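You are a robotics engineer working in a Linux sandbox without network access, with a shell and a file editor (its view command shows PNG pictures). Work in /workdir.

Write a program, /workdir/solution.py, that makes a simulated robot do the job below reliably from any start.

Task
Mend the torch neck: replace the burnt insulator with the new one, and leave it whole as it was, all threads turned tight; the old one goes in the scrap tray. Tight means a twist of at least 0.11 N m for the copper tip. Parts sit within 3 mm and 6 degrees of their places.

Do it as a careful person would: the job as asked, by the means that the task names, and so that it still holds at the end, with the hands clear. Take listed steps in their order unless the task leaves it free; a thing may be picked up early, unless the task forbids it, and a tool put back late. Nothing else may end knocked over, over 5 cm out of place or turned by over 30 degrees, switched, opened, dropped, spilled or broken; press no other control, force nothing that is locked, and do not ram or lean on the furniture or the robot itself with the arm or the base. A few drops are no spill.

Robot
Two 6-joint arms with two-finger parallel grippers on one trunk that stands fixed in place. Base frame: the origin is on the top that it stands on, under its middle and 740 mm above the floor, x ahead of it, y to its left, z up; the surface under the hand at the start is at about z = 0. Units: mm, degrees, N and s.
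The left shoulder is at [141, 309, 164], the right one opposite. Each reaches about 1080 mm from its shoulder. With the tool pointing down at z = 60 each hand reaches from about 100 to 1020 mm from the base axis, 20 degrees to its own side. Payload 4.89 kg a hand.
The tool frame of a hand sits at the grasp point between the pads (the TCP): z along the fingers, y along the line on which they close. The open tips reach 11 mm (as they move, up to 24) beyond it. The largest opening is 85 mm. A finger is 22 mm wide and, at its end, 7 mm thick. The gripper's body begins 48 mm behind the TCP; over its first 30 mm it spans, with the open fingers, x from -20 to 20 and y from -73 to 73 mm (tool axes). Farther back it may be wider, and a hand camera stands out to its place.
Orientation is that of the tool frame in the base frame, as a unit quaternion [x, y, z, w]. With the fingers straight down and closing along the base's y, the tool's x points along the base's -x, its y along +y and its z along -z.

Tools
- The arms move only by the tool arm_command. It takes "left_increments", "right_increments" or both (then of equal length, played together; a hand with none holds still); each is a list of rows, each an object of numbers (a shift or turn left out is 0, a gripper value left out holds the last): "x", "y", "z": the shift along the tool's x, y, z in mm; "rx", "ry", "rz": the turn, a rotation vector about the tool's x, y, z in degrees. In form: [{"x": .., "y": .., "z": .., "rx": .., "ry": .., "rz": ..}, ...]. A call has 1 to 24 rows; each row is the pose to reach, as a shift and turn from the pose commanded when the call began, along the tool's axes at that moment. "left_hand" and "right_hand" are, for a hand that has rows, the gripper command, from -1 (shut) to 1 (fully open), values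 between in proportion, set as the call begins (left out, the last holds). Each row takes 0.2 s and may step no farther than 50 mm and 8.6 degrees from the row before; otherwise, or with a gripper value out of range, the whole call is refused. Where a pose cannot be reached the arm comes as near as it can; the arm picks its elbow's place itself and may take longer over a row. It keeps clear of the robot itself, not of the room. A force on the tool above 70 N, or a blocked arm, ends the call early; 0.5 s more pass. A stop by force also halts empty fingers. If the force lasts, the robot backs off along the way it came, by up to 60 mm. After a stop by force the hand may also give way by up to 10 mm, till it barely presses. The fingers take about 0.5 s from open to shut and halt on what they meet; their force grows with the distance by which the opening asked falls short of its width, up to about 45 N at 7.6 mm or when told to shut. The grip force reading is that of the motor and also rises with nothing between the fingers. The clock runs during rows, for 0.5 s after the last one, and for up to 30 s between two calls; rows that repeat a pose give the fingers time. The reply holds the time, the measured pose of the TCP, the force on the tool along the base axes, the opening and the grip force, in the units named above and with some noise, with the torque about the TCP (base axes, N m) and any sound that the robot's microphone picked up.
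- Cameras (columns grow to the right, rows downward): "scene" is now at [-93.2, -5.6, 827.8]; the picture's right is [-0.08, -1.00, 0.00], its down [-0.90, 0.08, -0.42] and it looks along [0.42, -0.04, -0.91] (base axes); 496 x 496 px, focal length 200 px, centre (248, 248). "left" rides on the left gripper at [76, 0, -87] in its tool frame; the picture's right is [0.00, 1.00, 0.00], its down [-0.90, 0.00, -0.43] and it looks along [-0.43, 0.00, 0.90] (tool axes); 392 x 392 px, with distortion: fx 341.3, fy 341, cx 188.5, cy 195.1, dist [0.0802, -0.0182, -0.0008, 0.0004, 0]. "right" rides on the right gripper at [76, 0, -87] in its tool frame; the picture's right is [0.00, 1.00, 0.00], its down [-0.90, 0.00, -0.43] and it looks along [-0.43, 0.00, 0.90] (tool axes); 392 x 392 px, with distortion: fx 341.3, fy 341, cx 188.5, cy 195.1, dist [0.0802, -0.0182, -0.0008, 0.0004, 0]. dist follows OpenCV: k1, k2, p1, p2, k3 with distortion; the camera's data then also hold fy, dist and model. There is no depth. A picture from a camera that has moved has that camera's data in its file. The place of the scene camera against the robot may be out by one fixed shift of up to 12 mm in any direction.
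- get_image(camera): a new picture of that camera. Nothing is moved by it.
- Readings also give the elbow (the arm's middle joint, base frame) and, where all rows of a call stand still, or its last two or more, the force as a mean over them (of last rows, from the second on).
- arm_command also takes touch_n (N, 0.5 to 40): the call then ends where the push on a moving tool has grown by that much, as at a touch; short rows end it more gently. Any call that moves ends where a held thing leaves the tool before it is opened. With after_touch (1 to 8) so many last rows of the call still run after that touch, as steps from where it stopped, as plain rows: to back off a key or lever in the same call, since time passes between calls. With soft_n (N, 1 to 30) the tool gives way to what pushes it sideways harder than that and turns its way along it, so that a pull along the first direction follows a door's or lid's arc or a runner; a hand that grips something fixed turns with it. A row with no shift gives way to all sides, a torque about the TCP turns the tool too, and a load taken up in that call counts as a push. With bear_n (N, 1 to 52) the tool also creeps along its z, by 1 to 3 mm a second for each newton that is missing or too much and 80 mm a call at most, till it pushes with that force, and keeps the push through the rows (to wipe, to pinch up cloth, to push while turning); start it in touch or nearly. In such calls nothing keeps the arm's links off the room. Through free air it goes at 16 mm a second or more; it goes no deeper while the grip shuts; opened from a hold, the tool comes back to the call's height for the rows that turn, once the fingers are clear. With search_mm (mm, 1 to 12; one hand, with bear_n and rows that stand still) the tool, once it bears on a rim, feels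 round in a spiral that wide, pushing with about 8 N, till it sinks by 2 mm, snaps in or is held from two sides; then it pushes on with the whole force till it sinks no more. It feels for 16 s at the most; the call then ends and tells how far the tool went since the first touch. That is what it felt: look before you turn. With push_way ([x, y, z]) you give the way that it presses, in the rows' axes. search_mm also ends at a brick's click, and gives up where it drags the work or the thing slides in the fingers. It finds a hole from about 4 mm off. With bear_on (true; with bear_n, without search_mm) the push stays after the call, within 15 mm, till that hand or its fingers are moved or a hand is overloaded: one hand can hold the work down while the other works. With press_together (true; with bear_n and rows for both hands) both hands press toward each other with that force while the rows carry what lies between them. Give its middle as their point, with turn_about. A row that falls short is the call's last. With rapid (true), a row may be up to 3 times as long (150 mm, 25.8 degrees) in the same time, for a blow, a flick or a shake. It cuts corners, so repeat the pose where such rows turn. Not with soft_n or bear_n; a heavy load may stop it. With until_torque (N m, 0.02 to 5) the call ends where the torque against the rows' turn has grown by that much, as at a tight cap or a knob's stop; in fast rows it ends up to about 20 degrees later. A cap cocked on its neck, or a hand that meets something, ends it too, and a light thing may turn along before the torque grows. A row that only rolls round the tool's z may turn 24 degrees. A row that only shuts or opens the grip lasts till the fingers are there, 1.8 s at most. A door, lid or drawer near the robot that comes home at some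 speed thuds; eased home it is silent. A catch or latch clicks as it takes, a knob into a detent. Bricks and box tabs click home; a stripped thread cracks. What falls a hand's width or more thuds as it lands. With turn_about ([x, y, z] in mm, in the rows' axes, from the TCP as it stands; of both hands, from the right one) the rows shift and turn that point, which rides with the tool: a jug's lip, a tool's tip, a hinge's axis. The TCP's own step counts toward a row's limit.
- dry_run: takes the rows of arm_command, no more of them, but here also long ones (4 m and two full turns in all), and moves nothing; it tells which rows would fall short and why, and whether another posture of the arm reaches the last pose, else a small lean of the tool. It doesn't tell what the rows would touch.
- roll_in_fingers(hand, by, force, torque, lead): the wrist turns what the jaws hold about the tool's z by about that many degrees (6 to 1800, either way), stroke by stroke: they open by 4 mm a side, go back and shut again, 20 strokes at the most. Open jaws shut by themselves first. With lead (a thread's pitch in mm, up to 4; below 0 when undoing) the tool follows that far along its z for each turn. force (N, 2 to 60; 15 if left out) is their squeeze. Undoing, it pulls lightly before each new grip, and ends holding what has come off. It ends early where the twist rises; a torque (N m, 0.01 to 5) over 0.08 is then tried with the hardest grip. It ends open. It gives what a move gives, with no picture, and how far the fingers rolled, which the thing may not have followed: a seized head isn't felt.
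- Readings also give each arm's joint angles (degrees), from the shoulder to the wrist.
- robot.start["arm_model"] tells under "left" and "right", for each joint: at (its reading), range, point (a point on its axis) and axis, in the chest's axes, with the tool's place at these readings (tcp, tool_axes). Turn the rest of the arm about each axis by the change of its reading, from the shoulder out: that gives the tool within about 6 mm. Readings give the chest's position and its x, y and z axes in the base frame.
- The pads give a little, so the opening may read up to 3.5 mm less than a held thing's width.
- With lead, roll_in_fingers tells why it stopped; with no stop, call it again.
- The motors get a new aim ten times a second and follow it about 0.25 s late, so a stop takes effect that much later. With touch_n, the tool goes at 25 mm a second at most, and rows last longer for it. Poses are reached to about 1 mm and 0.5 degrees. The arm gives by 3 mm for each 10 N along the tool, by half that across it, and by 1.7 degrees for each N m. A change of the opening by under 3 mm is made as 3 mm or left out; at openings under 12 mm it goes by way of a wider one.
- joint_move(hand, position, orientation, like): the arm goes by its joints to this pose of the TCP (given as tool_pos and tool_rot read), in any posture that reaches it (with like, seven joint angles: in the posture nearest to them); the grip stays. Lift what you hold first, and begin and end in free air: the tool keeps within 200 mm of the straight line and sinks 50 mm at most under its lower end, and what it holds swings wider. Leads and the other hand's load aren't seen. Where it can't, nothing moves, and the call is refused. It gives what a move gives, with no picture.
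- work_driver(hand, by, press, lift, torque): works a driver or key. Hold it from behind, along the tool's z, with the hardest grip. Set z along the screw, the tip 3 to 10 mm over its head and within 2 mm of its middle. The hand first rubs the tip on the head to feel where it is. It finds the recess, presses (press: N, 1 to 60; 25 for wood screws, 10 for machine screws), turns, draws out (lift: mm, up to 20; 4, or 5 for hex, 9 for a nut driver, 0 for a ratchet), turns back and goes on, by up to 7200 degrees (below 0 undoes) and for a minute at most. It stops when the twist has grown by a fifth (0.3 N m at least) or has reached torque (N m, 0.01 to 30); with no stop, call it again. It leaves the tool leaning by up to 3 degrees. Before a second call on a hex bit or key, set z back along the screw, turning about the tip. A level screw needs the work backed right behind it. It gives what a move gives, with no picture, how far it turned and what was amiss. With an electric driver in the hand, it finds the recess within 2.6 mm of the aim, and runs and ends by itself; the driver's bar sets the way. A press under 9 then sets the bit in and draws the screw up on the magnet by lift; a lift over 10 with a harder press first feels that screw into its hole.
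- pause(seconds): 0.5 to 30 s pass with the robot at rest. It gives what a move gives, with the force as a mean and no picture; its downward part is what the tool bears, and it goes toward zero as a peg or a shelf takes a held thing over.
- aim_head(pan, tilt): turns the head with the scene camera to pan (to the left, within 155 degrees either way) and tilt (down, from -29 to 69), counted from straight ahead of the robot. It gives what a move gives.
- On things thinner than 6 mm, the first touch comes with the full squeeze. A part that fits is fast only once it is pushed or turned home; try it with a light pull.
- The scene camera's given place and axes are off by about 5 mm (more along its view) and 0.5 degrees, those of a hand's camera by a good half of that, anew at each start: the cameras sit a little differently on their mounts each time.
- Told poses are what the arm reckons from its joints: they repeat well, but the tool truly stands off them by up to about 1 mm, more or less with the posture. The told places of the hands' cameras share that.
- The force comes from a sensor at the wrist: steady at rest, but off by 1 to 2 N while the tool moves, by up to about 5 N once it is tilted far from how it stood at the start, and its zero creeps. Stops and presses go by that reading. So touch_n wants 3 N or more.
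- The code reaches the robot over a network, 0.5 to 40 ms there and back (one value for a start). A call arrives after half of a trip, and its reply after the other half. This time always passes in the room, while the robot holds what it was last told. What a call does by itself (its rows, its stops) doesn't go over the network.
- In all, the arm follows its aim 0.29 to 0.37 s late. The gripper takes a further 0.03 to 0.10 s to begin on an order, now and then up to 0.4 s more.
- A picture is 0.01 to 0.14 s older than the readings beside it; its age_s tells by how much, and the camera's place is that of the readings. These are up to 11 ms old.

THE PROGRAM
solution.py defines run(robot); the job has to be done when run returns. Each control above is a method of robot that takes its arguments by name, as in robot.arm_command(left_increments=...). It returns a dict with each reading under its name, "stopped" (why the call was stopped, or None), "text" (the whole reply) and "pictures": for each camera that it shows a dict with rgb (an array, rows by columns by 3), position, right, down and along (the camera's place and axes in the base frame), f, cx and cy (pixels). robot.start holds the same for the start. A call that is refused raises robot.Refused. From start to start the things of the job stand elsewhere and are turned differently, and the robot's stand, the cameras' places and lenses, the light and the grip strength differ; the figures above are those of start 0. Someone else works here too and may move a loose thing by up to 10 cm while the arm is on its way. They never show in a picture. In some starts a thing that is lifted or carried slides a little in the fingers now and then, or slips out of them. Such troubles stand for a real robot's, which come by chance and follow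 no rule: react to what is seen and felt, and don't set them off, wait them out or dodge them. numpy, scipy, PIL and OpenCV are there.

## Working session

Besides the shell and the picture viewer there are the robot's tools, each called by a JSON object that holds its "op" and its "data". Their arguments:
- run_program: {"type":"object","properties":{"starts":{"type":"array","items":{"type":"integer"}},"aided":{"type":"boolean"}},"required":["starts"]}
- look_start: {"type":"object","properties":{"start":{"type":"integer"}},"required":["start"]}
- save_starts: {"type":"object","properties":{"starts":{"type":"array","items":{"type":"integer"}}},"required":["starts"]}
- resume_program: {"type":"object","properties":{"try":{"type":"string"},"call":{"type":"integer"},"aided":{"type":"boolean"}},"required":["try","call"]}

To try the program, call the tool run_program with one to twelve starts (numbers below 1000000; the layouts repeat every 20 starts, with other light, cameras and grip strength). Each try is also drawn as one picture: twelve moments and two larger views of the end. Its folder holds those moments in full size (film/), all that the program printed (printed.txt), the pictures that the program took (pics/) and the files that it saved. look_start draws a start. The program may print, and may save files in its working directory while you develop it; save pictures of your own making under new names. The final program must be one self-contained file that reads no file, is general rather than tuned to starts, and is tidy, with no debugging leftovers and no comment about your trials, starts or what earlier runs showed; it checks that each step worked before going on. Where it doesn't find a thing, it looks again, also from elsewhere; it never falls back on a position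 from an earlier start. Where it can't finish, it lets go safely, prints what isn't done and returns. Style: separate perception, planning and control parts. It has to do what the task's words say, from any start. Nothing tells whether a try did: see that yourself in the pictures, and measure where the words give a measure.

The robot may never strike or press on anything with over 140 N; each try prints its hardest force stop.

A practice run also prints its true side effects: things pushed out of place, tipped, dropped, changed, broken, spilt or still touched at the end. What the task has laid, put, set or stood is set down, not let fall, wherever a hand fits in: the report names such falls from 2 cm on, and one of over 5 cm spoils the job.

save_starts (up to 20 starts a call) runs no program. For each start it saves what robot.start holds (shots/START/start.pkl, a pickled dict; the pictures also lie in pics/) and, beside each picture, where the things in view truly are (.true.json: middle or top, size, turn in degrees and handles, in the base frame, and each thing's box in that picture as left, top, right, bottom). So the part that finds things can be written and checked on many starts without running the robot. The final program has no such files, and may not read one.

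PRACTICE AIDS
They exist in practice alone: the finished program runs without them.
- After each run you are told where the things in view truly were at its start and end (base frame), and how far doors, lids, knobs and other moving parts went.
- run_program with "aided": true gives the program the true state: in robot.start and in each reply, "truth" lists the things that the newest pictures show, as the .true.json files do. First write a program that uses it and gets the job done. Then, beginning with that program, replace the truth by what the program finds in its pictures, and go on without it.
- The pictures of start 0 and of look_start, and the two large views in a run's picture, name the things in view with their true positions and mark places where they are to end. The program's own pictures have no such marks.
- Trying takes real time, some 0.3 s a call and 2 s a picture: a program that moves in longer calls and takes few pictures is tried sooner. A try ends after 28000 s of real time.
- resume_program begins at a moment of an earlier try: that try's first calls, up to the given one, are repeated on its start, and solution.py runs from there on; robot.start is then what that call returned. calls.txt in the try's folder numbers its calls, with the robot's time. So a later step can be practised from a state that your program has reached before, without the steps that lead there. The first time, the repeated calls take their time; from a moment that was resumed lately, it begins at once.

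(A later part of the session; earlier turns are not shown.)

```bash
cd /workdir; grep -n "" runs/017_start2/trace.txt | sed -n '32,150p' | cut -d: -f2- | cut -c1-190 | grep -v -E "find_on_neck.*None|find_part\(new insulator\) -> None"; echo; tail -8 runs/017_start12/trace.txt | cut -c1-190; tail -5 runs/017_start0/trace.txt | cut -c1-190
```

```text
  49.6  unscrew(<tip [255.   95.4 121. ] up>)
  51.8   take(<tip [255.   95.4 121. ] up>,G<[255.   95.4 134. ] y-95 t0> w15 g25)
  56.9    feel_down(134.00,5) -> False at [254.9  95.7 134.1] F [-0.1  0.3  0.4] Tz 0.01 gap 24.8
  60.0    grip(<tip [255.   95.4 121. ] up>,15) -> True at [255.   94.7 134.1] F [ 1.3 -0.3  0.4] Tz 0.02 gap 14.7
  60.0   take -> True 
  64.5   holds_fast(<[255.3  94.7 135. ] y205 t0>) -> True at [254.6  95.  135.3] F [-2.2  1.3 -4.8] Tz -0.01 gap 14.7
  73.8   holds_fast(<[255.3  94.7 136.1] y205 t0>) -> True at [254.8  95.  135.9] F [-2.6  0.5 -4.2] Tz 0.01 gap 14.7
  83.0   holds_fast(<[255.3  94.7 137.1] y205 t0>) -> True at [255.   95.  136.9] F [ 0.5  0.5 -9.5] Tz 0.01 gap 14.7
  92.3   holds_fast(<[255.3  94.7 138.2] y205 t0>) -> True at [255.   95.3 137.6] F [ 0.4  0.5 -8.9] Tz 0.02 gap 14.7
 101.6   holds_fast(<[255.3  94.7 139.2] y205 t0>) -> True at [255.1  95.2 139.1] F [ 0.4  0.1 -6.3] Tz 0.01 gap 14.7
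 110.9   holds_fast(<[255.3  94.7 140.2] y205 t0>) -> True at [255.3  95.3 140. ] F [ 1.   4.8 -5.4] Tz 0.00 gap 14.7
 120.2   holds_fast(<[255.3  94.7 141.3] y205 t0>) -> False at [255.4  95.2 143.6] F [-0.4 -0.4 -0.9] Tz 0.00 gap 14.7
 121.0  unscrew -> True 
 121.0  put_in_rack(copper tip)
 124.4   !! heard: thud | stopped in row 14 (right hand): the held thing left the tool; the commanded pose is now the measured one <[341.4 267.4 157. ] y102 t0> Tz 0.01
 126.0  sight(copper tip)
 126.0   search(copper tip,[341.4 267.1 156.6])
 126.0   search -> . 
 128.9   look #9 <[341.4 267.1 250. ] y0 t0>
 128.9   find_part(copper tip) -> None 
 132.1   look #10 <[341.4 267.1 250. ] y180 t0>
 132.1   find_part(copper tip) -> <tip [219.9 265.4   7.5] lying -4 slope 0> err [-0.1  0.4 -0.5] tilt 90 yaw 85.0
 135.1   look #11 <[219.9 265.4  92.5] y180 t0>
 137.5   look #12 <[219.9 265.4  92.5] y75 t0>
 137.5   find_part(copper tip,([219.9 265.4   7.5],130)) -> <tip [220.3 265.4   6.7] lying -4 slope -1> err [ 0.3  0.4 -1.3] tilt 90 yaw 85.0
 137.5  sight -> <tip [220.3 265.4   6.7] lying -4 slope -1> 
 137.5  stand_up(<tip [220.3 265.4   6.7] lying -4 slope -1>)
 137.5   take(<tip [220.3 265.4   6.7] lying -4 slope -1>,G<[220.3 265.4  23.8] y86 t0> w40 g60)
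 141.8    feel_down(23.80,5) -> False at [220.1 265.3  24.2] F [-0.3 -0.2  0.2] Tz -0.01 gap 60.5
 141.8    look #13 <[220.3 265.4  23.8] y86 t0>
 141.8    find_again(<tip [220.3 265.4   6.7] lying -4 slope -1>) -> <tip [220.  265.6   6.7] lying -4 slope -1> err [ 0.   0.6 -1.3] tilt 90 yaw 85.0
 143.5    grip(<tip [220.3 265.4   6.7] lying -4 slope -1>,40) -> True at [220.1 265.3  24.3] F [-0.1 -0.2  0.5] Tz 0.00 gap 39.9
 143.5   take -> True 
 143.5   laying_place([220.3 265.4   6.7]) -> <[225.1 264.9  25.1] y150 t0> 
 143.5   set_down(<[225.1 264.9  25.1] y150 t0>)
 150.4    feel_down(17.13) -> True at [224.5 265.3  24.3] F [-0.2  0.5  0.9] Tz 0.00 gap 39.9
 152.7   set_down -> <tip [224.4 265.4   7.5] lying 60 slope 0> 
 152.7  sight(copper tip)
 152.7   search(copper tip,[224.4 265.4   7.5])
 152.7   search -> . 
 154.8   look #14 <[224.4 265.4  92.5] y150 t0>
 157.4   look #15 <[224.4 265.4 157.5] y45 t0>
 157.4   find_part(copper tip,([224.4 265.4   7.5],130)) -> <tip [224.3 265.3   6.8] lying 60 slope -4> err [ 0.3  0.3 -0.2] tilt 90 yaw 149.0
 157.4  sight -> <tip [224.3 265.3   6.8] lying 60 slope -4> 
 157.4  stand_up(<tip [224.3 265.3   6.8] lying 60 slope -4>)
 157.4   take(<tip [224.3 265.3   6.8] lying 60 slope -4>,G<[224.3 265.3  23.9] y-30 t0> w40 g60)
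 162.8    feel_down(23.90,5) -> False at [224.7 265.3  23.8] F [ 0.2 -0.2  0.3] Tz 0.00 gap 60.5
 164.9    look #16 <[224.7 265.3  23.9] y-30 t0>
 164.9    find_again(<tip [224.3 265.3   6.8] lying 60 slope -4>) -> <tip [223.9 265.4   6.8] lying 60 slope -4> err [-0.1  0.4 -0.2] tilt 90 yaw 149.0
 166.6    grip(<tip [224.3 265.3   6.8] lying 60 slope -4>,40) -> True at [224.7 265.4  24. ] F [-0.3  0.   0.3] Tz 0.01 gap 39.9
 166.6   take -> True 
 166.6   laying_place([224.3 265.3   6.8]) -> <[209.9 295.2  24.7] y120 t0> 
 166.6   set_down(<[209.9 295.2  24.7] y120 t0>)
 174.0    feel_down(16.73) -> True at [209.8 295.1  23.8] F [-0.6 -0.3  0.9] Tz 0.00 gap 39.9
 176.0   set_down -> <tip [209.9 294.9   7.5] lying -150 slope 0> 
 176.0  sight(copper tip)
 176.0   search(copper tip,[209.9 294.9   7.5])
 176.0   search -> . 
 178.2   look #17 <[209.9 294.9  92.5] y120 t0>
 180.5   look #18 <[209.9 294.9  92.5] y15 t0>
 180.5   find_part(copper tip,([209.9 294.9   7.5],130)) -> <tip [209.9 295.3   5.8] lying -150 slope 1> err [-0.1  0.3 -1.2] tilt 90 yaw -60.0
 180.5  sight -> <tip [209.9 295.3   5.8] lying -150 slope 1> 
 180.5  stand_up(<tip [209.9 295.3   5.8] lying -150 slope 1>)
 180.5   take(<tip [209.9 295.3   7.5] lying -150 slope 0>,G<[205.4 292.7  28.4] y30 t-35> w15 g35)
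 185.6    feel_down(28.44,5) -> False at [205.5 293.1  28.6] F [-0.4 -0.2 -0.4] Tz -0.01 gap 35.3
 186.6    look #19 <[205.3 292.3  28.4] y30 t-35>
 186.6    find_again(<tip [209.9 295.3   7.5] lying -150 slope 0>) -> <tip [209.6 295.5   7.5] lying -150 slope 0> err [-0.4  0.5  0.5] tilt 90 yaw -60.0
 187.7    grip(<tip [209.9 295.3   7.5] lying -150 slope 0>,15) -> True at [205.5 292.4  28.2] F [-0.5 -0.2 -0.4] Tz -0.01 gap 14.7
 187.7   take -> True 
 187.7   standing_place([209.9 295.3   5.8],55) -> <[437.9 119.7  25.3] y-30 t55> 
 187.7   set_down(<[437.9 119.7  25.3] y-30 t55>)
 196.9    feel_down(17.35) -> True at [438.  119.7  25.4] F [-0.1  0.2  1.4] Tz 0.01 gap 14.7
 199.4   set_down -> <tip [420.1 130.   20. ] up> 
 199.4  sight(copper tip)
 199.4   search(copper tip,[420.1 130.   20. ])
 199.4   search -> . 
 204.7   look #20 <[420.1 130.   86. ] y45 t0>
 204.7   find_part(copper tip,([420.1 130.   20. ],130)) -> <tip [419.4 129.7  20. ] up> err [-0.6 -0.3  0. ] tilt 0 yaw -107.0
 204.7  sight -> <tip [419.4 129.7  20. ] up> 
 204.7  take(<tip [419.4 129.7  20. ] up>,G<[419.4 129.7  33. ] y45 t0> w15 g35)
 209.1   feel_down(33.00,5) -> False at [419.2 129.9  33. ] F [-0.3 -0.3  0.7] Tz 0.00 gap 35.3
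 209.1   look #21 <[419.4 129.7  33. ] y45 t0>
 209.1   find_again(<tip [419.4 129.7  20. ] up>) -> <tip [419.7 129.8  20. ] up> err [-0.3 -0.2  0. ] tilt 0 yaw -107.0
 210.4   grip(<tip [419.4 129.7  20. ] up>,15) -> True at [419.1 129.9  33. ] F [-0.2 -0.4  0.5] Tz -0.01 gap 14.7
 210.4  take -> True 
 210.4  put_in_rack(copper tip)
 213.4   look #22 <[351.7 286.4  80. ] y90 t0>
 213.4   refine_rack([351.7 286.5  89.9]) -> [350.  284.8  89.9] 
 216.5   feel_down(32.00) -> True at [350.1 285.2  37.9] F [-0.2  0.   1.1] Tz 0.01 gap 14.7
 219.4   look #23 <[350.1 285.2  91. ] y90 t0>
 219.4   find_again(<tip [350.  284.8  25. ] up>) -> <tip [350.  285.8  25. ] up> err [-0.  -0.2  0. ] tilt 0 yaw -61.0
 219.4  put_in_rack -> True 
 219.4 bring(gas diffuser)
 219.4  lift_off(<diffuser [255.   95.4  99. ] up>)
 219.4   take(<diffuser [255.   95.4  99. ] up>,G<[255.   95.4 116. ] y90 t0> w19 g39)
 224.3    feel_down(116.00,5) -> False at [254.6  95.6 116.2] F [0.  0.1 0.5] Tz 0.04 gap 39.2
 227.6    grip(<diffuser [255.   95.4  99. ] up>,19) -> True at [254.6  95.7 116.1] F [0.1 0.1 0.5] Tz -0.01 gap 18.9
 227.6   take -> True 
 229.9  lift_off -> True 
 229.9  park(gas diffuser)
 229.9   standing_place([255.   95.4]) -> <[300.  -19.7  26.1] y90 t0> 
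 229.9   set_down(<[300.  -19.7  26.1] y90 t0>)
 236.0    feel_down(18.10) -> True at [300.7 -20.   26. ] F [0.  0.1 1.3] Tz 0.01 gap 18.9
 238.7   set_down -> <diffuser [300.7 -20.4   9. ] up> 
 238.7   look #24 <[300.7 -20.   64. ] y90 t0>
 238.7   find_again(<diffuser [300.7 -20.4   9. ] up>) -> <diffuser [300.1 -20.4   9. ] up> err [ 0.1 -0.4  0. ] tilt 0 yaw -90.0
 238.7  park -> True 
 238.7 bring(burnt insulator)
 238.7  lift_off(<burnt [255.   95.4  82. ] up>)
 238.7   take(<burnt [255.   95.4  82. ] up>,G<[255.   95.4 100. ] y90 t0> w22 g42)
 243.4    feel_down(100.00,5) -> False at [255.2  95.4  99.7] F [0.1 0.2 0.3] Tz 0.01 gap 42.3
 245.1    grip(<burnt [255.   95.4  82. ] up>,22) -> True at [255.2  95.4  99.8] F [ 0.3 -0.1  0.7] Tz 0.01 gap 22.0
 245.1   take -> True 
 247.4  lift_off -> True 
 247.4  put_in_tray(burnt insulator)
 249.7   look #25 <[190.  -67.8 230. ] y90 t0>
 249.7   find_block(red,14,(2000,25000),0.70) -> [190.  -77.2 189.1] 

  67.2   set_down -> <nozzle [344.5 100.5  35. ] up> 
  67.2   look #10 <[344.5 100.5 116. ] y180 t0>
  67.2   find_again(<nozzle [344.5 100.5  35. ] up>) -> <nozzle [344.6 100.8  35. ] up> err [-0.4  0.8  0. ] tilt 0 yaw -90.0
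  67.2  park -> True 
  67.2 bring(copper tip)
  67.2  unscrew(<tip [254.8  45.5 121. ] up>)
  69.4   take(<tip [254.8  45.5 121. ] up>,G<[254.8  45.5 134. ] y-98 t0> w15 g25)
  69.4 hands_clear()
  56.2  park -> True 
  56.2 bring(copper tip)
  56.2  unscrew(<tip [154.8 145.  121. ] up>)
  58.4   take(<tip [154.8 145.  121. ] up>,G<[154.8 145.  134. ] y-83 t0> w15 g25)
  58.4 hands_clear()
```

```bash
cd /workdir; wc -l src/*.py; cat build.sh; cat src/a_shapes.py
```

```text
  208 src/a_shapes.py
  339 src/b_perception.py
  239 src/c_planning.py
  154 src/d_control.py
  473 src/e_job.py
   14 src/y_exp.py
   68 src/z_trace.py
 1495 total
#!/bin/sh
# build.sh [harness files]
cd /workdir; cat src/a_*.py src/b_*.py src/c_*.py src/d_*.py src/e_*.py > sol.py; cat sol.py "$@" > solution.py; python3 -c "import solution" && wc -l sol.py
"""Replace the burnt insulator of a welding torch neck.

The right hand pulls the nozzle, unscrews the tip, lifts off the diffuser and
the burnt insulator, and builds the neck up again with the new insulator.
Lengths are in mm, angles in degrees, places in the robot's base frame.

Sections: shapes, perception, planning, control, the job.
"""
from dataclasses import dataclass
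from functools import lru_cache
from itertools import chain, combinations, product

import cv2
import numpy as np
from scipy.optimize import least_squares, minimize
from scipy.spatial import ConvexHull
from scipy.spatial.transform import Rotation


class Trouble(Exception):
    """A step did not work."""


class Slipped(Trouble):
    """The held part has left the fingers."""


# =============================================================================
# Shapes. A shape is a list of convex pieces, each an array of corner points.
# =============================================================================

UP = np.array([0.0, 0.0, 1.0])


def at(place, z):
    return np.array([place[0], place[1], z], float)


def heading(angle):
    return np.array([np.cos(np.radians(angle)), np.sin(np.radians(angle)), 0.0])


def bearing(vector):
    return float(np.degrees(np.arctan2(vector[1], vector[0])))


def apart(a, b):
    """The distance of two places, seen from above."""
    return float(np.hypot(a[0] - b[0], a[1] - b[1]))


def box(xs, ys, zs):
    return np.array(list(product(xs, ys, zs)), float)


def circle(centre, axis, radius, count=24):
    across = np.cross(axis, UP if abs(axis[2]) < 0.9 else [1.0, 0.0, 0.0])
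    across /= np.linalg.norm(across)
    turn = np.linspace(0, 2 * np.pi, count, endpoint=False)[:, None]
    return centre + radius * (np.cos(turn) * across + np.sin(turn) * np.cross(axis, across))


def rod(start, end, radius):
    start, end = np.array(start, float), np.array(end, float)
    axis = (end - start) / np.linalg.norm(end - start)
    return np.vstack([circle(start, axis, radius, 12), circle(end, axis, radius, 12)])


def placed(shape, spot):
    """The shape set on the bench at spot = (x, y, turn)."""
    ahead = heading(spot[2])
    axes = np.array([ahead, np.cross(UP, ahead), UP])
    return [piece @ axes + at(spot, 0) for piece in shape]


@dataclass(frozen=True)
class Part:
    """A round part of the neck. Heights count from its lower end."""
    name: str
    colour: str
    outline: tuple      # convex sections, each as (height, radius) pairs
    width: float        # between the pads
    hold: float         # height of the TCP in a grip from above
    seat: float         # z of the lower end when it sits on the neck
    bore: float = 0.0   # radius of the hole in its upper end

    @property
    def length(self):
        return self.outline[-1][-1][0]

    @property
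    def two_way(self):
        """Both ends are alike."""
        return self.outline[0][0][1] == self.outline[-1][-1][1]


@dataclass
class Lie:
    """Where a part is: its middle, and the direction of its upper end."""
    part: Part
    centre: np.ndarray
    axis: np.ndarray

    @classmethod
    def standing(cls, part, foot):
        return cls(part, np.array(foot, float) + UP * part.length / 2, UP)

    @property
    def foot(self):
        return self.centre - self.axis * self.part.length / 2

    @property
    def top(self):
        return self.centre + self.axis * self.part.length / 2

    @property
    def upright(self):
        return self.axis[2] > 0.9

    def shape(self):
        rim = circle(np.zeros(3), self.axis, 1.0)
        return [np.vstack([self.foot + self.axis * h + rim * r for h, r in section])
                for section in self.part.outline]


NOZZLE = Part('copper nozzle', 'copper', (((0, 14), (46, 14), (70, 11)),), 28, 44, 74, 8.5)
TIP = Part('copper tip', 'copper',
           (((0, 3), (7, 3)), ((7, 7), (19, 7)), ((19, 6), (31, 6), (40, 4))), 15, 33, 101)
DIFFUSER = Part('gas diffuser', 'pink', (((0, 9.5), (18, 9.5)),), 19, 26, 90, 6.1)
BURNT = Part('burnt insulator', 'soot', (((0, 11), (16, 11)),), 22, 26, 74, 6.1)
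FRESH = Part('new insulator', 'white', (((0, 11), (16, 11)),), 22, 26, 74, 6.1)

POST_TOP = 108.0
THREAD_PITCH = 1.25
PLATE_TOP, TRAY_FLOOR, RACK_TOP = 8.0, 4.0, 12.0
RACK_HOLE, RACK_PITCH, STUB = 4.0, 23.5, 7.0

STAND = [box((-40, 40), (-55, 55), (0, PLATE_TOP)), box((-18, 18), (-20, 20), (0, 70))]
BOLTS = [rod((x, y, 8), (x, y, 13), 5) for x in (-30, 30) for y in (-45, 45)]
POST = [rod((0, 0, 70), (0, 0, 74), 14), rod((0, 0, 74), (0, 0, POST_TOP), 6)]
TUBE = [rod((18, 0, 27), (72, 0, 27), 7), rod((70, 0, 27), (126, -42, 27), 7)]
TUBE_END = [rod((122, -40, 27), (154, -64, 27), 15)]
TRAY = [box((-65, 65), (-50, 50), (0, 28))]
TRAY_WALLS = [box(xs, (-50, 50), (0, 28)) for xs in ((-65, -61), (61, 65))] + \
             [box((-65, 65), ys, (0, 28)) for ys in ((-50, -46), (46, 50))]
RACK = [box((-40, 40), (-13, 13), (0, RACK_TOP))]
RACK_TABS = [box(xs, (-10, 10), (0, 7)) for xs in ((-58, -40), (40, 58))]
LEAFLET = [np.vstack([box((-210, 210), (-96, 96), (0,)), box((-210, 210), (39,), (265,))])]
ROBOT_TRUNK = [box((-150, 80), (-45, 45), (0, 170)), rod((60, 420, 0), (60, 420, 260), 95)]

PAD_HALF = 11.0
CAMERA_AT = np.array([76.0, 0.0, -87.0])


def finger_reach(gap):
    """How far the finger ends stand beyond the TCP."""
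    return np.sqrt(57.0 ** 2 - (gap / 2 - 5.5) ** 2) - 33.0


def finger_shape(gap):
    """Pads and linkages in the tool frame."""
    half, end = gap / 2, finger_reach(gap)
    pieces = []
    for side in (-1, 1):
        def slab(x, inner, outer, z):
            return box((-x, x), (side * inner, side * outer), (z,))
        pieces += [np.vstack([slab(PAD_HALF, half, half + 7.5, end), slab(PAD_HALF, half, half + 9, end - 15)]),
                   np.vstack([slab(PAD_HALF, half, half + 12, end - 15), slab(14, half, half + 19, end - 38)]),
                   np.vstack([slab(14, half + 2, half + 20, end - 38), slab(20, half + 2, half + 33, end - 55),
                              slab(20, 12, 73, -78)])]
    return pieces


def hand_shape(gap):
    """Fingers, body, camera and wrist in the tool frame."""
    return finger_shape(gap) + [box((-20, 20), (-35, 35), (-48, -78)), rod((0, 0, -78), (0, 0, -190), 45),
                                rod((0, 0, -190), (0, 0, -320), 62),
                                CAMERA_AT + box((-40, 24), (-24, 24), (8, -35))]


@dataclass
class Pose:
    """A pose of the tool: fingers down, turned by yaw, then tilted about the closing line.

    At yaw 0 the camera is on the robot's side of the fingers. A positive tilt raises it.
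    """
    place: np.ndarray
    yaw: float = 0.0
    tilt: float = 0.0

    @property
    def rotation(self):
        return Rotation.from_euler('ZY', [self.yaw, 180 + self.tilt], degrees=True)

    def shifted(self, by):
        return Pose(self.place + by, self.yaw, self.tilt)

    def at_height(self, z):
        return Pose(at(self.place, z), self.yaw, self.tilt)

    def towards(self, other, share):
        return Pose(*(a + (b - a) * share for a, b in
                      ((self.place, other.place), (self.yaw, other.yaw), (self.tilt, other.tilt))))

    def carry(self, points):
        """Points of the tool frame in the base frame."""
        return self.rotation.apply(points) + self.place
```

```bash
cd /workdir; cat src/b_perception.py
```

```text
# =============================================================================
# Perception
# =============================================================================

# Colours as (log red/green, log blue/green), counted from the bench's wood.
TINTS = {
    'wood': ((0, 0), (0.03, -0.08), (0.06, -0.16)),
    'grey': ((-0.09, 0.15), (-0.15, 0.24), (-0.22, 0.36)),
    'pink': ((0.2, 0.25), (0.3, 0.27)),
    'copper': ((0.3, -0.05), (0.38, -0.18), (0.43, -0.33), (0.48, -0.5), (0.55, -0.1), (0.7, -0.35), (0.9, -0.25)),
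    'red': ((0.6, 0.19), (0.75, 0.17), (0.9, 0.12), (1.1, 0.05)),
    'blue': ((-0.5, 0.7), (-0.65, 0.85)),
    'brass': ((0.1, -0.45), (0.12, -0.7)),
}


def ramp(values, low, high):
    return np.clip((values - low) / (high - low), 0, 1)


class View:
    """An undistorted picture with its camera's pose and its colours."""

    def __init__(self, picture, mount_error=np.zeros(6)):
        self.focus = np.array([picture['f'], picture.get('fy', picture['f'])], float)
        self.middle = np.array([picture['cx'], picture['cy']], float)
        self.told = (np.array(picture['position'], float),
                     np.array([picture[key] for key in ('right', 'down', 'along')], float))
        self.remount(mount_error)
        lens = np.array([[self.focus[0], 0, self.middle[0]], [0, self.focus[1], self.middle[1]], [0, 0, 1]])
        bend = np.array(picture.get('dist', np.zeros(5)), float)
        rgb = np.asarray(picture['rgb'], np.float32)
        self.valid = cv2.undistort(np.ones(rgb.shape[:2], np.float32), lens, bend) > 0.99
        red, green, blue = np.log(cv2.GaussianBlur(cv2.undistort(rgb, lens, bend), (0, 0), 0.7) + 8).transpose(2, 0, 1)
        levels = np.dstack([red - green, blue - green, green])
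        wood = (abs(levels[..., 0] - 0.2) < 0.15) & (abs(levels[..., 1] + 0.35) < 0.14) & (green > 4)
        levels -= np.median(levels[wood], axis=0) if wood.mean() > 0.02 else np.float32([0.2, -0.33, 4.8])
        self.tint, self.light = levels[..., :2], np.ascontiguousarray(levels[..., 2])
        self.off_tint = {name: np.min([np.hypot(levels[..., 0] - u, levels[..., 1] - v) for u, v in tints], axis=0)
                         for name, tints in TINTS.items()}

    def remount(self, error):
        """Correct the camera's pose by a shift and a turn in its own axes."""
        origin, axes = self.told
        self.origin = origin + error[:3] @ axes
        self.axes = Rotation.from_rotvec(error[3:], degrees=True).as_matrix() @ axes

    def project(self, points):
        seen = (np.asarray(points) - self.origin) @ self.axes.T
        return seen[..., :2] / np.maximum(seen[..., 2:], 10) * self.focus + self.middle

    def point_at(self, pixel, z):
        ray = np.append((np.asarray(pixel) - self.middle) / self.focus, 1) @ self.axes
        return self.origin + ray * (z - self.origin[2]) / ray[2]

    def mm_per_pixel(self, point):
        return (point - self.origin) @ self.axes[2] / self.focus[0]

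    def sample(self, image, points):
        pixels = np.atleast_2d(self.project(points)).astype(np.float32)
        grid = pixels if pixels.ndim == 3 else pixels[None]
        return cv2.remap(image.astype(np.float32), grid, None, cv2.INTER_LINEAR).reshape(pixels.shape[:-1])

    def draw(self, shape, size=None, corner=(0, 0), zoom=1.0):
        """The shape's silhouette, in the whole picture or in a zoomed window of it."""
        canvas = np.zeros(size or self.valid.shape, np.uint8)
        for piece in map(self.in_front, shape):
            if len(piece):
                pixels = (self.project(piece) - corner) * zoom
                cv2.fillConvexPoly(canvas, cv2.convexHull(np.int32(np.round(pixels * 16))), 1, shift=4)
        return canvas

    def in_front(self, piece):
        """The portion of a convex piece that is ahead of the lens."""
        depth = (piece - self.origin) @ self.axes[2] - 30
        if depth.min() > 0:
            return piece
        ahead, behind = piece[depth > 0], piece[depth <= 0]
        share = depth[depth > 0, None] / (depth[depth > 0, None] - depth[depth <= 0])
        cuts = ahead[:, None] + share[..., None] * (behind - ahead[:, None])
        return np.vstack([ahead, cuts.reshape(-1, 3)])

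    def free_of(self, shape, margin=3):
        """The valid pixels that the shape does not cover."""
        return self.valid & (cv2.dilate(self.draw(shape), np.ones((2 * margin + 1,) * 2, np.uint8)) == 0)

    def likeness(self, colour):
        """From 0 to 1, how much each pixel looks like the colour."""
        if colour == 'white':
            return self.likeness('grey') * ramp(self.light, -1.5, -1.0)
        if colour == 'soot':
            plain = ramp(np.hypot(self.tint[..., 0] - 0.05, self.tint[..., 1] - 0.13), 0.4, 0.2)
            return plain * ramp(self.light, -0.1, -0.3) * ramp(4 * self.tint.sum(axis=2) - self.light, 0.65, 1.05)
        rival = np.min([off for name, off in self.off_tint.items() if name != colour], axis=0)
        like = ramp(self.off_tint[colour] / (self.off_tint[colour] + rival + 1e-6), 0.75, 0.25)
        if colour == 'copper':
            glint = cv2.morphologyEx(like, cv2.MORPH_CLOSE, cv2.getStructuringElement(cv2.MORPH_ELLIPSE, (13, 13)))
            like = np.maximum(like, glint * ramp(self.light, -0.1, 0.15))
        return like

    def blobs(self, colour, z, areas, ignore=()):
        """Patches of the colour whose area on the level z is in range: (middle, outline) of each."""
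        mask = np.uint8((self.likeness(colour) > 0.5) & self.free_of(ignore))
        mask = cv2.morphologyEx(mask, cv2.MORPH_OPEN, np.ones((2, 2), np.uint8), anchor=(0, 0))
        found = []
        for contour in cv2.findContours(mask, cv2.RETR_EXTERNAL, cv2.CHAIN_APPROX_NONE)[0]:
            if len(contour) < 8:
                continue
            outline = np.array([self.point_at(pixel, z) for pixel in cv2.convexHull(contour)[:, 0]])
            flat = cv2.moments(np.float32(outline[:, :2]))
            if areas[0] < flat['m00'] < areas[1] and (outline - self.origin).dot(self.axes[2]).min() > 0:
                found.append((np.array([flat['m10'] / flat['m00'], flat['m01'] / flat['m00'], z]), outline))
        return found


class Silhouettes:
    """Windows round a thing in one or more views, to fit its shape to its colour."""

    def __init__(self, views, colour, centre, radius, ignore=()):
        self.windows = []
        for view in views:
            half = radius / max(view.mm_per_pixel(centre), 0.1)
            corner, zoom = view.project(centre) - half, 100 / half
            warp = np.array([[zoom, 0, -corner[0] * zoom], [0, zoom, -corner[1] * zoom]])
            like, valid = (cv2.warpAffine(np.float32(image), warp, (200, 200))
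                           for image in (view.likeness(colour), view.free_of(ignore)))
            self.windows.append((view, corner, zoom, like, valid, (2 * like - 1) * valid))

    def gain(self, shape):
        return sum(float(weight[view.draw(shape, (200, 200), corner, zoom) > 0].sum())
                   for view, corner, zoom, _, _, weight in self.windows)

    def fit(self, shape_of, guess, steps, effort=40):
        """The values near the guess whose shape covers the colour best, and that shape's gain."""
        guess, steps = np.array(guess, float), np.array(steps, float)
        simplex = np.vstack([np.zeros(len(guess)), np.eye(len(guess))])
        best = minimize(lambda x: -self.gain(shape_of(guess + x * steps)), simplex[0], method='Nelder-Mead',
                        options=dict(initial_simplex=simplex, xatol=0.02, fatol=1, maxfev=effort * len(guess)))
        return guess + best.x * steps, -best.fun

    def match(self, shape):
        """The overlap of shape and colour, from 0 to 1, and the share of the shape that is in sight."""
        both = either = visible = whole = 1e-6
        for view, corner, zoom, like, valid, _ in self.windows:
            drawn = view.draw(shape, (200, 200), corner, zoom)
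            near = cv2.dilate(drawn, np.ones((25, 25), np.uint8)) * valid
            both += (drawn * (like > 0.5) * valid).sum()
            either += (np.maximum(drawn, like > 0.5) * near).sum()
            visible += (drawn * valid).sum()
            whole += drawn.sum()
        return (both / either if visible > 50 else 0.0), visible / whole


def hole_contrast(view, centres, radius):
    """How much darker it is just inside than just outside level circles, for an array of centres."""
    rim = circle(np.zeros(3), UP, 1.0, 36)
    band = max(0.5, 1.2 * view.mm_per_pixel(centres[0]))
    inside, outside = (centres[:, None] + rim * (radius + side * band) for side in (-1, 1))
    step = view.sample(view.light, outside) - view.sample(view.light, inside)
    seen = view.sample(view.valid, outside) * view.sample(view.valid, inside)
    return (np.tanh(step) * seen).mean(axis=1)


def find_hole(view, guess, radius, span):
    """The middle of the dark round hole within span of the guess, and its contrast."""
    best = np.array(guess, float)
    for reach, step in ((span, 0.6), (0.8, 0.05)):
        offsets = np.arange(-reach, reach + step / 2, step)
        centres = best + box(offsets, offsets, (0,))
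        contrast = hole_contrast(view, centres, radius)
        best = centres[contrast.argmax()]
    return best, float(contrast.max())


def find_mouth(view, guess, span):
    """The middle of the nozzle's mouth on the neck."""
    mouth, contrast = find_hole(view, at(guess, NOZZLE.seat + NOZZLE.length), NOZZLE.bore, span)
    return mouth if contrast > 0.3 else None


def mouth_height(view, neck):
    """The z of the nozzle's mouth on the neck's axis, or None."""
    centres = np.array([at(neck, z) for z in NOZZLE.seat + NOZZLE.length + np.arange(-6, 20, 0.25)])
    contrast = hole_contrast(view, centres, NOZZLE.bore)
    return centres[contrast.argmax(), 2] if contrast.max() > 0.2 else None


def calibrate(views, mouths):
    """The camera's error on its mount and the neck's axis, from the mouth seen all round."""
    pixels = [view.project(mouth) for view, mouth in zip(views, mouths)]

    def misfit(values):
        for view in views:
            view.remount(values[:6])
        off = [view.project(at(values[6:], mouths[0][2])) - pixel for view, pixel in zip(views, pixels)]
        return np.concatenate([np.ravel(off) / 0.3, values[:3] / 2.0, values[3:6] / 0.3])

    best = least_squares(misfit, np.r_[np.zeros(6), np.mean(mouths, axis=0)[:2]]).x
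    worst = np.abs(misfit(best)[:-6]).max() * 0.3
    return (best[:6], best[6:]) if worst < 2.0 else None


def bare_share(view, points):
    """The share of the points at which the view shows bare wood."""
    return float(view.sample((view.likeness('wood') > 0.5) & view.valid & (view.light > -0.7), points).mean())


def find_stand(view):
    """The rough middle of the blue plate that has bench all round it."""
    plates = [(bare_share(view, circle(at(middle, 0), UP, 95)), tuple(middle))
              for middle, _ in view.blobs('blue', PLATE_TOP, (3500, 16000))]
    bare, middle = max(plates, default=(0, None))
    return np.array(middle[:2]) if bare > 0.45 else None


def find_stand_turn(views, neck):
    """The direction in which the torch's tube leaves the stand."""
    blue = Silhouettes(views, 'blue', at(neck, 20), 110)
    turn = max(range(0, 180, 10), key=lambda angle: blue.gain(placed(STAND, (*neck, angle))))
    turn = blue.fit(lambda x: placed(STAND, (*neck, x[0])), [turn], [4])[0][0]
    black = Silhouettes(views, 'soot', at(neck, 20), 220)
    return max((turn, turn - 180), key=lambda angle: black.gain(placed(TUBE_END, (*neck, angle))))


def find_block(views, shape, colour, z, areas, least_match, near=None):
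    """The spot (x, y, turn) of an oblong thing on the bench, by its colour and outline."""
    radius = 1.5 * np.linalg.norm(np.vstack(shape), axis=1).max()
    best, best_match = None, least_match
    for view in views:
        for middle, _ in view.blobs(colour, z, areas):
            if near is not None and apart(middle, near[0]) > near[1]:
                continue
            seen = Silhouettes(views, colour, middle, radius)
            rough = [seen.fit(lambda x: placed(shape, x), (*middle[:2], turn), (radius / 8, radius / 8, 15), 25)
                     for turn in range(0, 360, 45)]
            spot = seen.fit(lambda x: placed(shape, x), max(rough, key=lambda r: r[1])[0], (5, 5, 3))[0]
            match, visible = seen.match(placed(shape, spot))
            if match > best_match and visible > 0.1:
                best, best_match = spot, match
    return best


def rack_holes(spot):
    return [at(spot, RACK_TOP) + heading(spot[2]) * RACK_PITCH * k for k in (0, -1, 1)]


def find_rack(views):
    """The spot of the rack: three dark holes in a row, in wood."""
    best, best_depth = None, 0.0
    for view in views:
        hollow = cv2.GaussianBlur(view.light, (0, 0), 4.0) - cv2.GaussianBlur(view.light, (0, 0), 1.0)
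        peaks = (hollow == cv2.dilate(hollow, np.ones((7, 7), np.uint8))) & (hollow > 0.25) & view.valid
        holes = [(view.point_at((u, v), RACK_TOP), hollow[v, u]) for v, u in np.argwhere(peaks)]
        holes = [hole for hole in holes if bare_share(view, circle(hole[0], UP, 9, 12)) > 0.7]
        for (a, depth_a), (b, depth_b) in combinations(holes, 2):
            if abs(apart(a, b) - 2 * RACK_PITCH) < 4:
                for c, depth_c in holes:
                    depth = min(depth_a, depth_b, depth_c)
                    if apart(c, (a + b) / 2) < 2.5 and depth > best_depth:
                        best, best_depth = np.append(((a + b + c) / 3)[:2], bearing(b - a)), depth
    return best


def refine_rack(view, spot):
    """The rack's spot, set right by the holes that a close view shows."""
    shifts = []
    for hole in rack_holes(spot):
        found, contrast = find_hole(view, hole, RACK_HOLE, 8)
        if contrast > 0.3:
            shifts.append(at(found - hole, 0))
    return spot + np.median(shifts, axis=0) if shifts else None


def fit_standing(seen, part, foot):
    shift = seen.fit(lambda x: Lie.standing(part, foot + at(x, 0)).shape(), (0, 0), (3, 3))[0]
    return Lie.standing(part, foot + at(shift, 0))


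def fit_lying(seen, part, centre, free_height):
    """The best fit of the part on its side; with two views its height and slope are fitted too."""
    def lie(x):
        slope = np.radians(x[4]) if len(x) > 3 else 0.0
        return Lie(part, centre + at(x, x[3] if len(x) > 3 else 0),
                   heading(x[2]) * np.cos(slope) + UP * np.sin(slope))

    rough = [seen.fit(lambda x: lie(x).shape(), (0, 0, angle), (3, 3, 15), 20)
             for angle in range(0, 180 if part.two_way else 360, 45)]
    best = max(rough, key=lambda r: r[1])[0]
    if free_height:
        return lie(seen.fit(lambda x: lie(x).shape(), (*best, 0, 0), (1.5, 1.5, 5, 4, 5), 60)[0])
    return lie(seen.fit(lambda x: lie(x).shape(), best, (1, 1, 4))[0])


def find_part(views, part, ignore, floor_at, near=None):
    """How a loose part stands or lies in the views, or None. near is (place, distance)."""
    areas = (0.3 * part.width * min(part.length, 30), 4 * part.width * part.length)
    best, best_match, tried = None, 0.62, []
    for view in views:
        for middle, _ in view.blobs(part.colour, part.width / 2, areas, ignore):
            pixel = view.project(middle)
            stands = view.point_at(pixel, part.length / 2)
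            floor = floor_at(stands, part is TIP)
            foot = at(view.point_at(pixel, floor + part.length / 2), floor)
            lies = view.point_at(pixel, floor_at(middle) + part.width / 2)
            if any(apart(lies, other) < 8 for other in tried):
                continue
            if near is not None and min(apart(lies, near[0]), apart(foot, near[0])) > near[1]:
                continue
            tried.append(lies)
            seen = Silhouettes(views, part.colour, lies, 0.6 * part.length + part.width + 8, ignore)
            for lie in fit_standing(seen, part, foot), fit_lying(seen, part, lies, len(views) > 1):
                match, visible = seen.match(lie.shape())
                if part.two_way and lie.upright and match > 0.55:
                    match += 0.5 * (max(find_hole(v, lie.top, part.bore, 2)[1] for v in views) - 0.15)
                if match > best_match and visible > 0.4:
                    best, best_match = lie, match
    return best


def find_again(view, lie, ignore):
    """The part where the view shows it now, if that is about where and how it was; else None."""
    def shifted(x):
        return Lie(lie.part, lie.centre + at(x, 0), lie.axis)

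    seen = Silhouettes([view], lie.part.colour, lie.centre, 0.6 * lie.part.length + lie.part.width + 8, ignore)
    found = shifted(seen.fit(lambda x: shifted(x).shape(), (0, 0), (1.5, 1.5))[0])
    return found if seen.match(found.shape())[0] > 0.6 else None


def find_on_neck(view, part, neck, ignore):
    """The part as it sits on the neck's axis, at whatever height, or None."""
    def lie(x):
        return Lie.standing(part, at(neck, x[0]))

    seen = Silhouettes([view], part.colour, lie([part.seat + 10]).centre, part.length / 2 + 35, ignore)
    height = max(np.arange(part.seat - 6, part.seat + 40, 2), key=lambda z: seen.gain(lie([z]).shape()))
    found = lie(seen.fit(lambda x: lie(x).shape(), [height], [1])[0])
    return found if seen.match(found.shape())[0] > 0.5 else None
```

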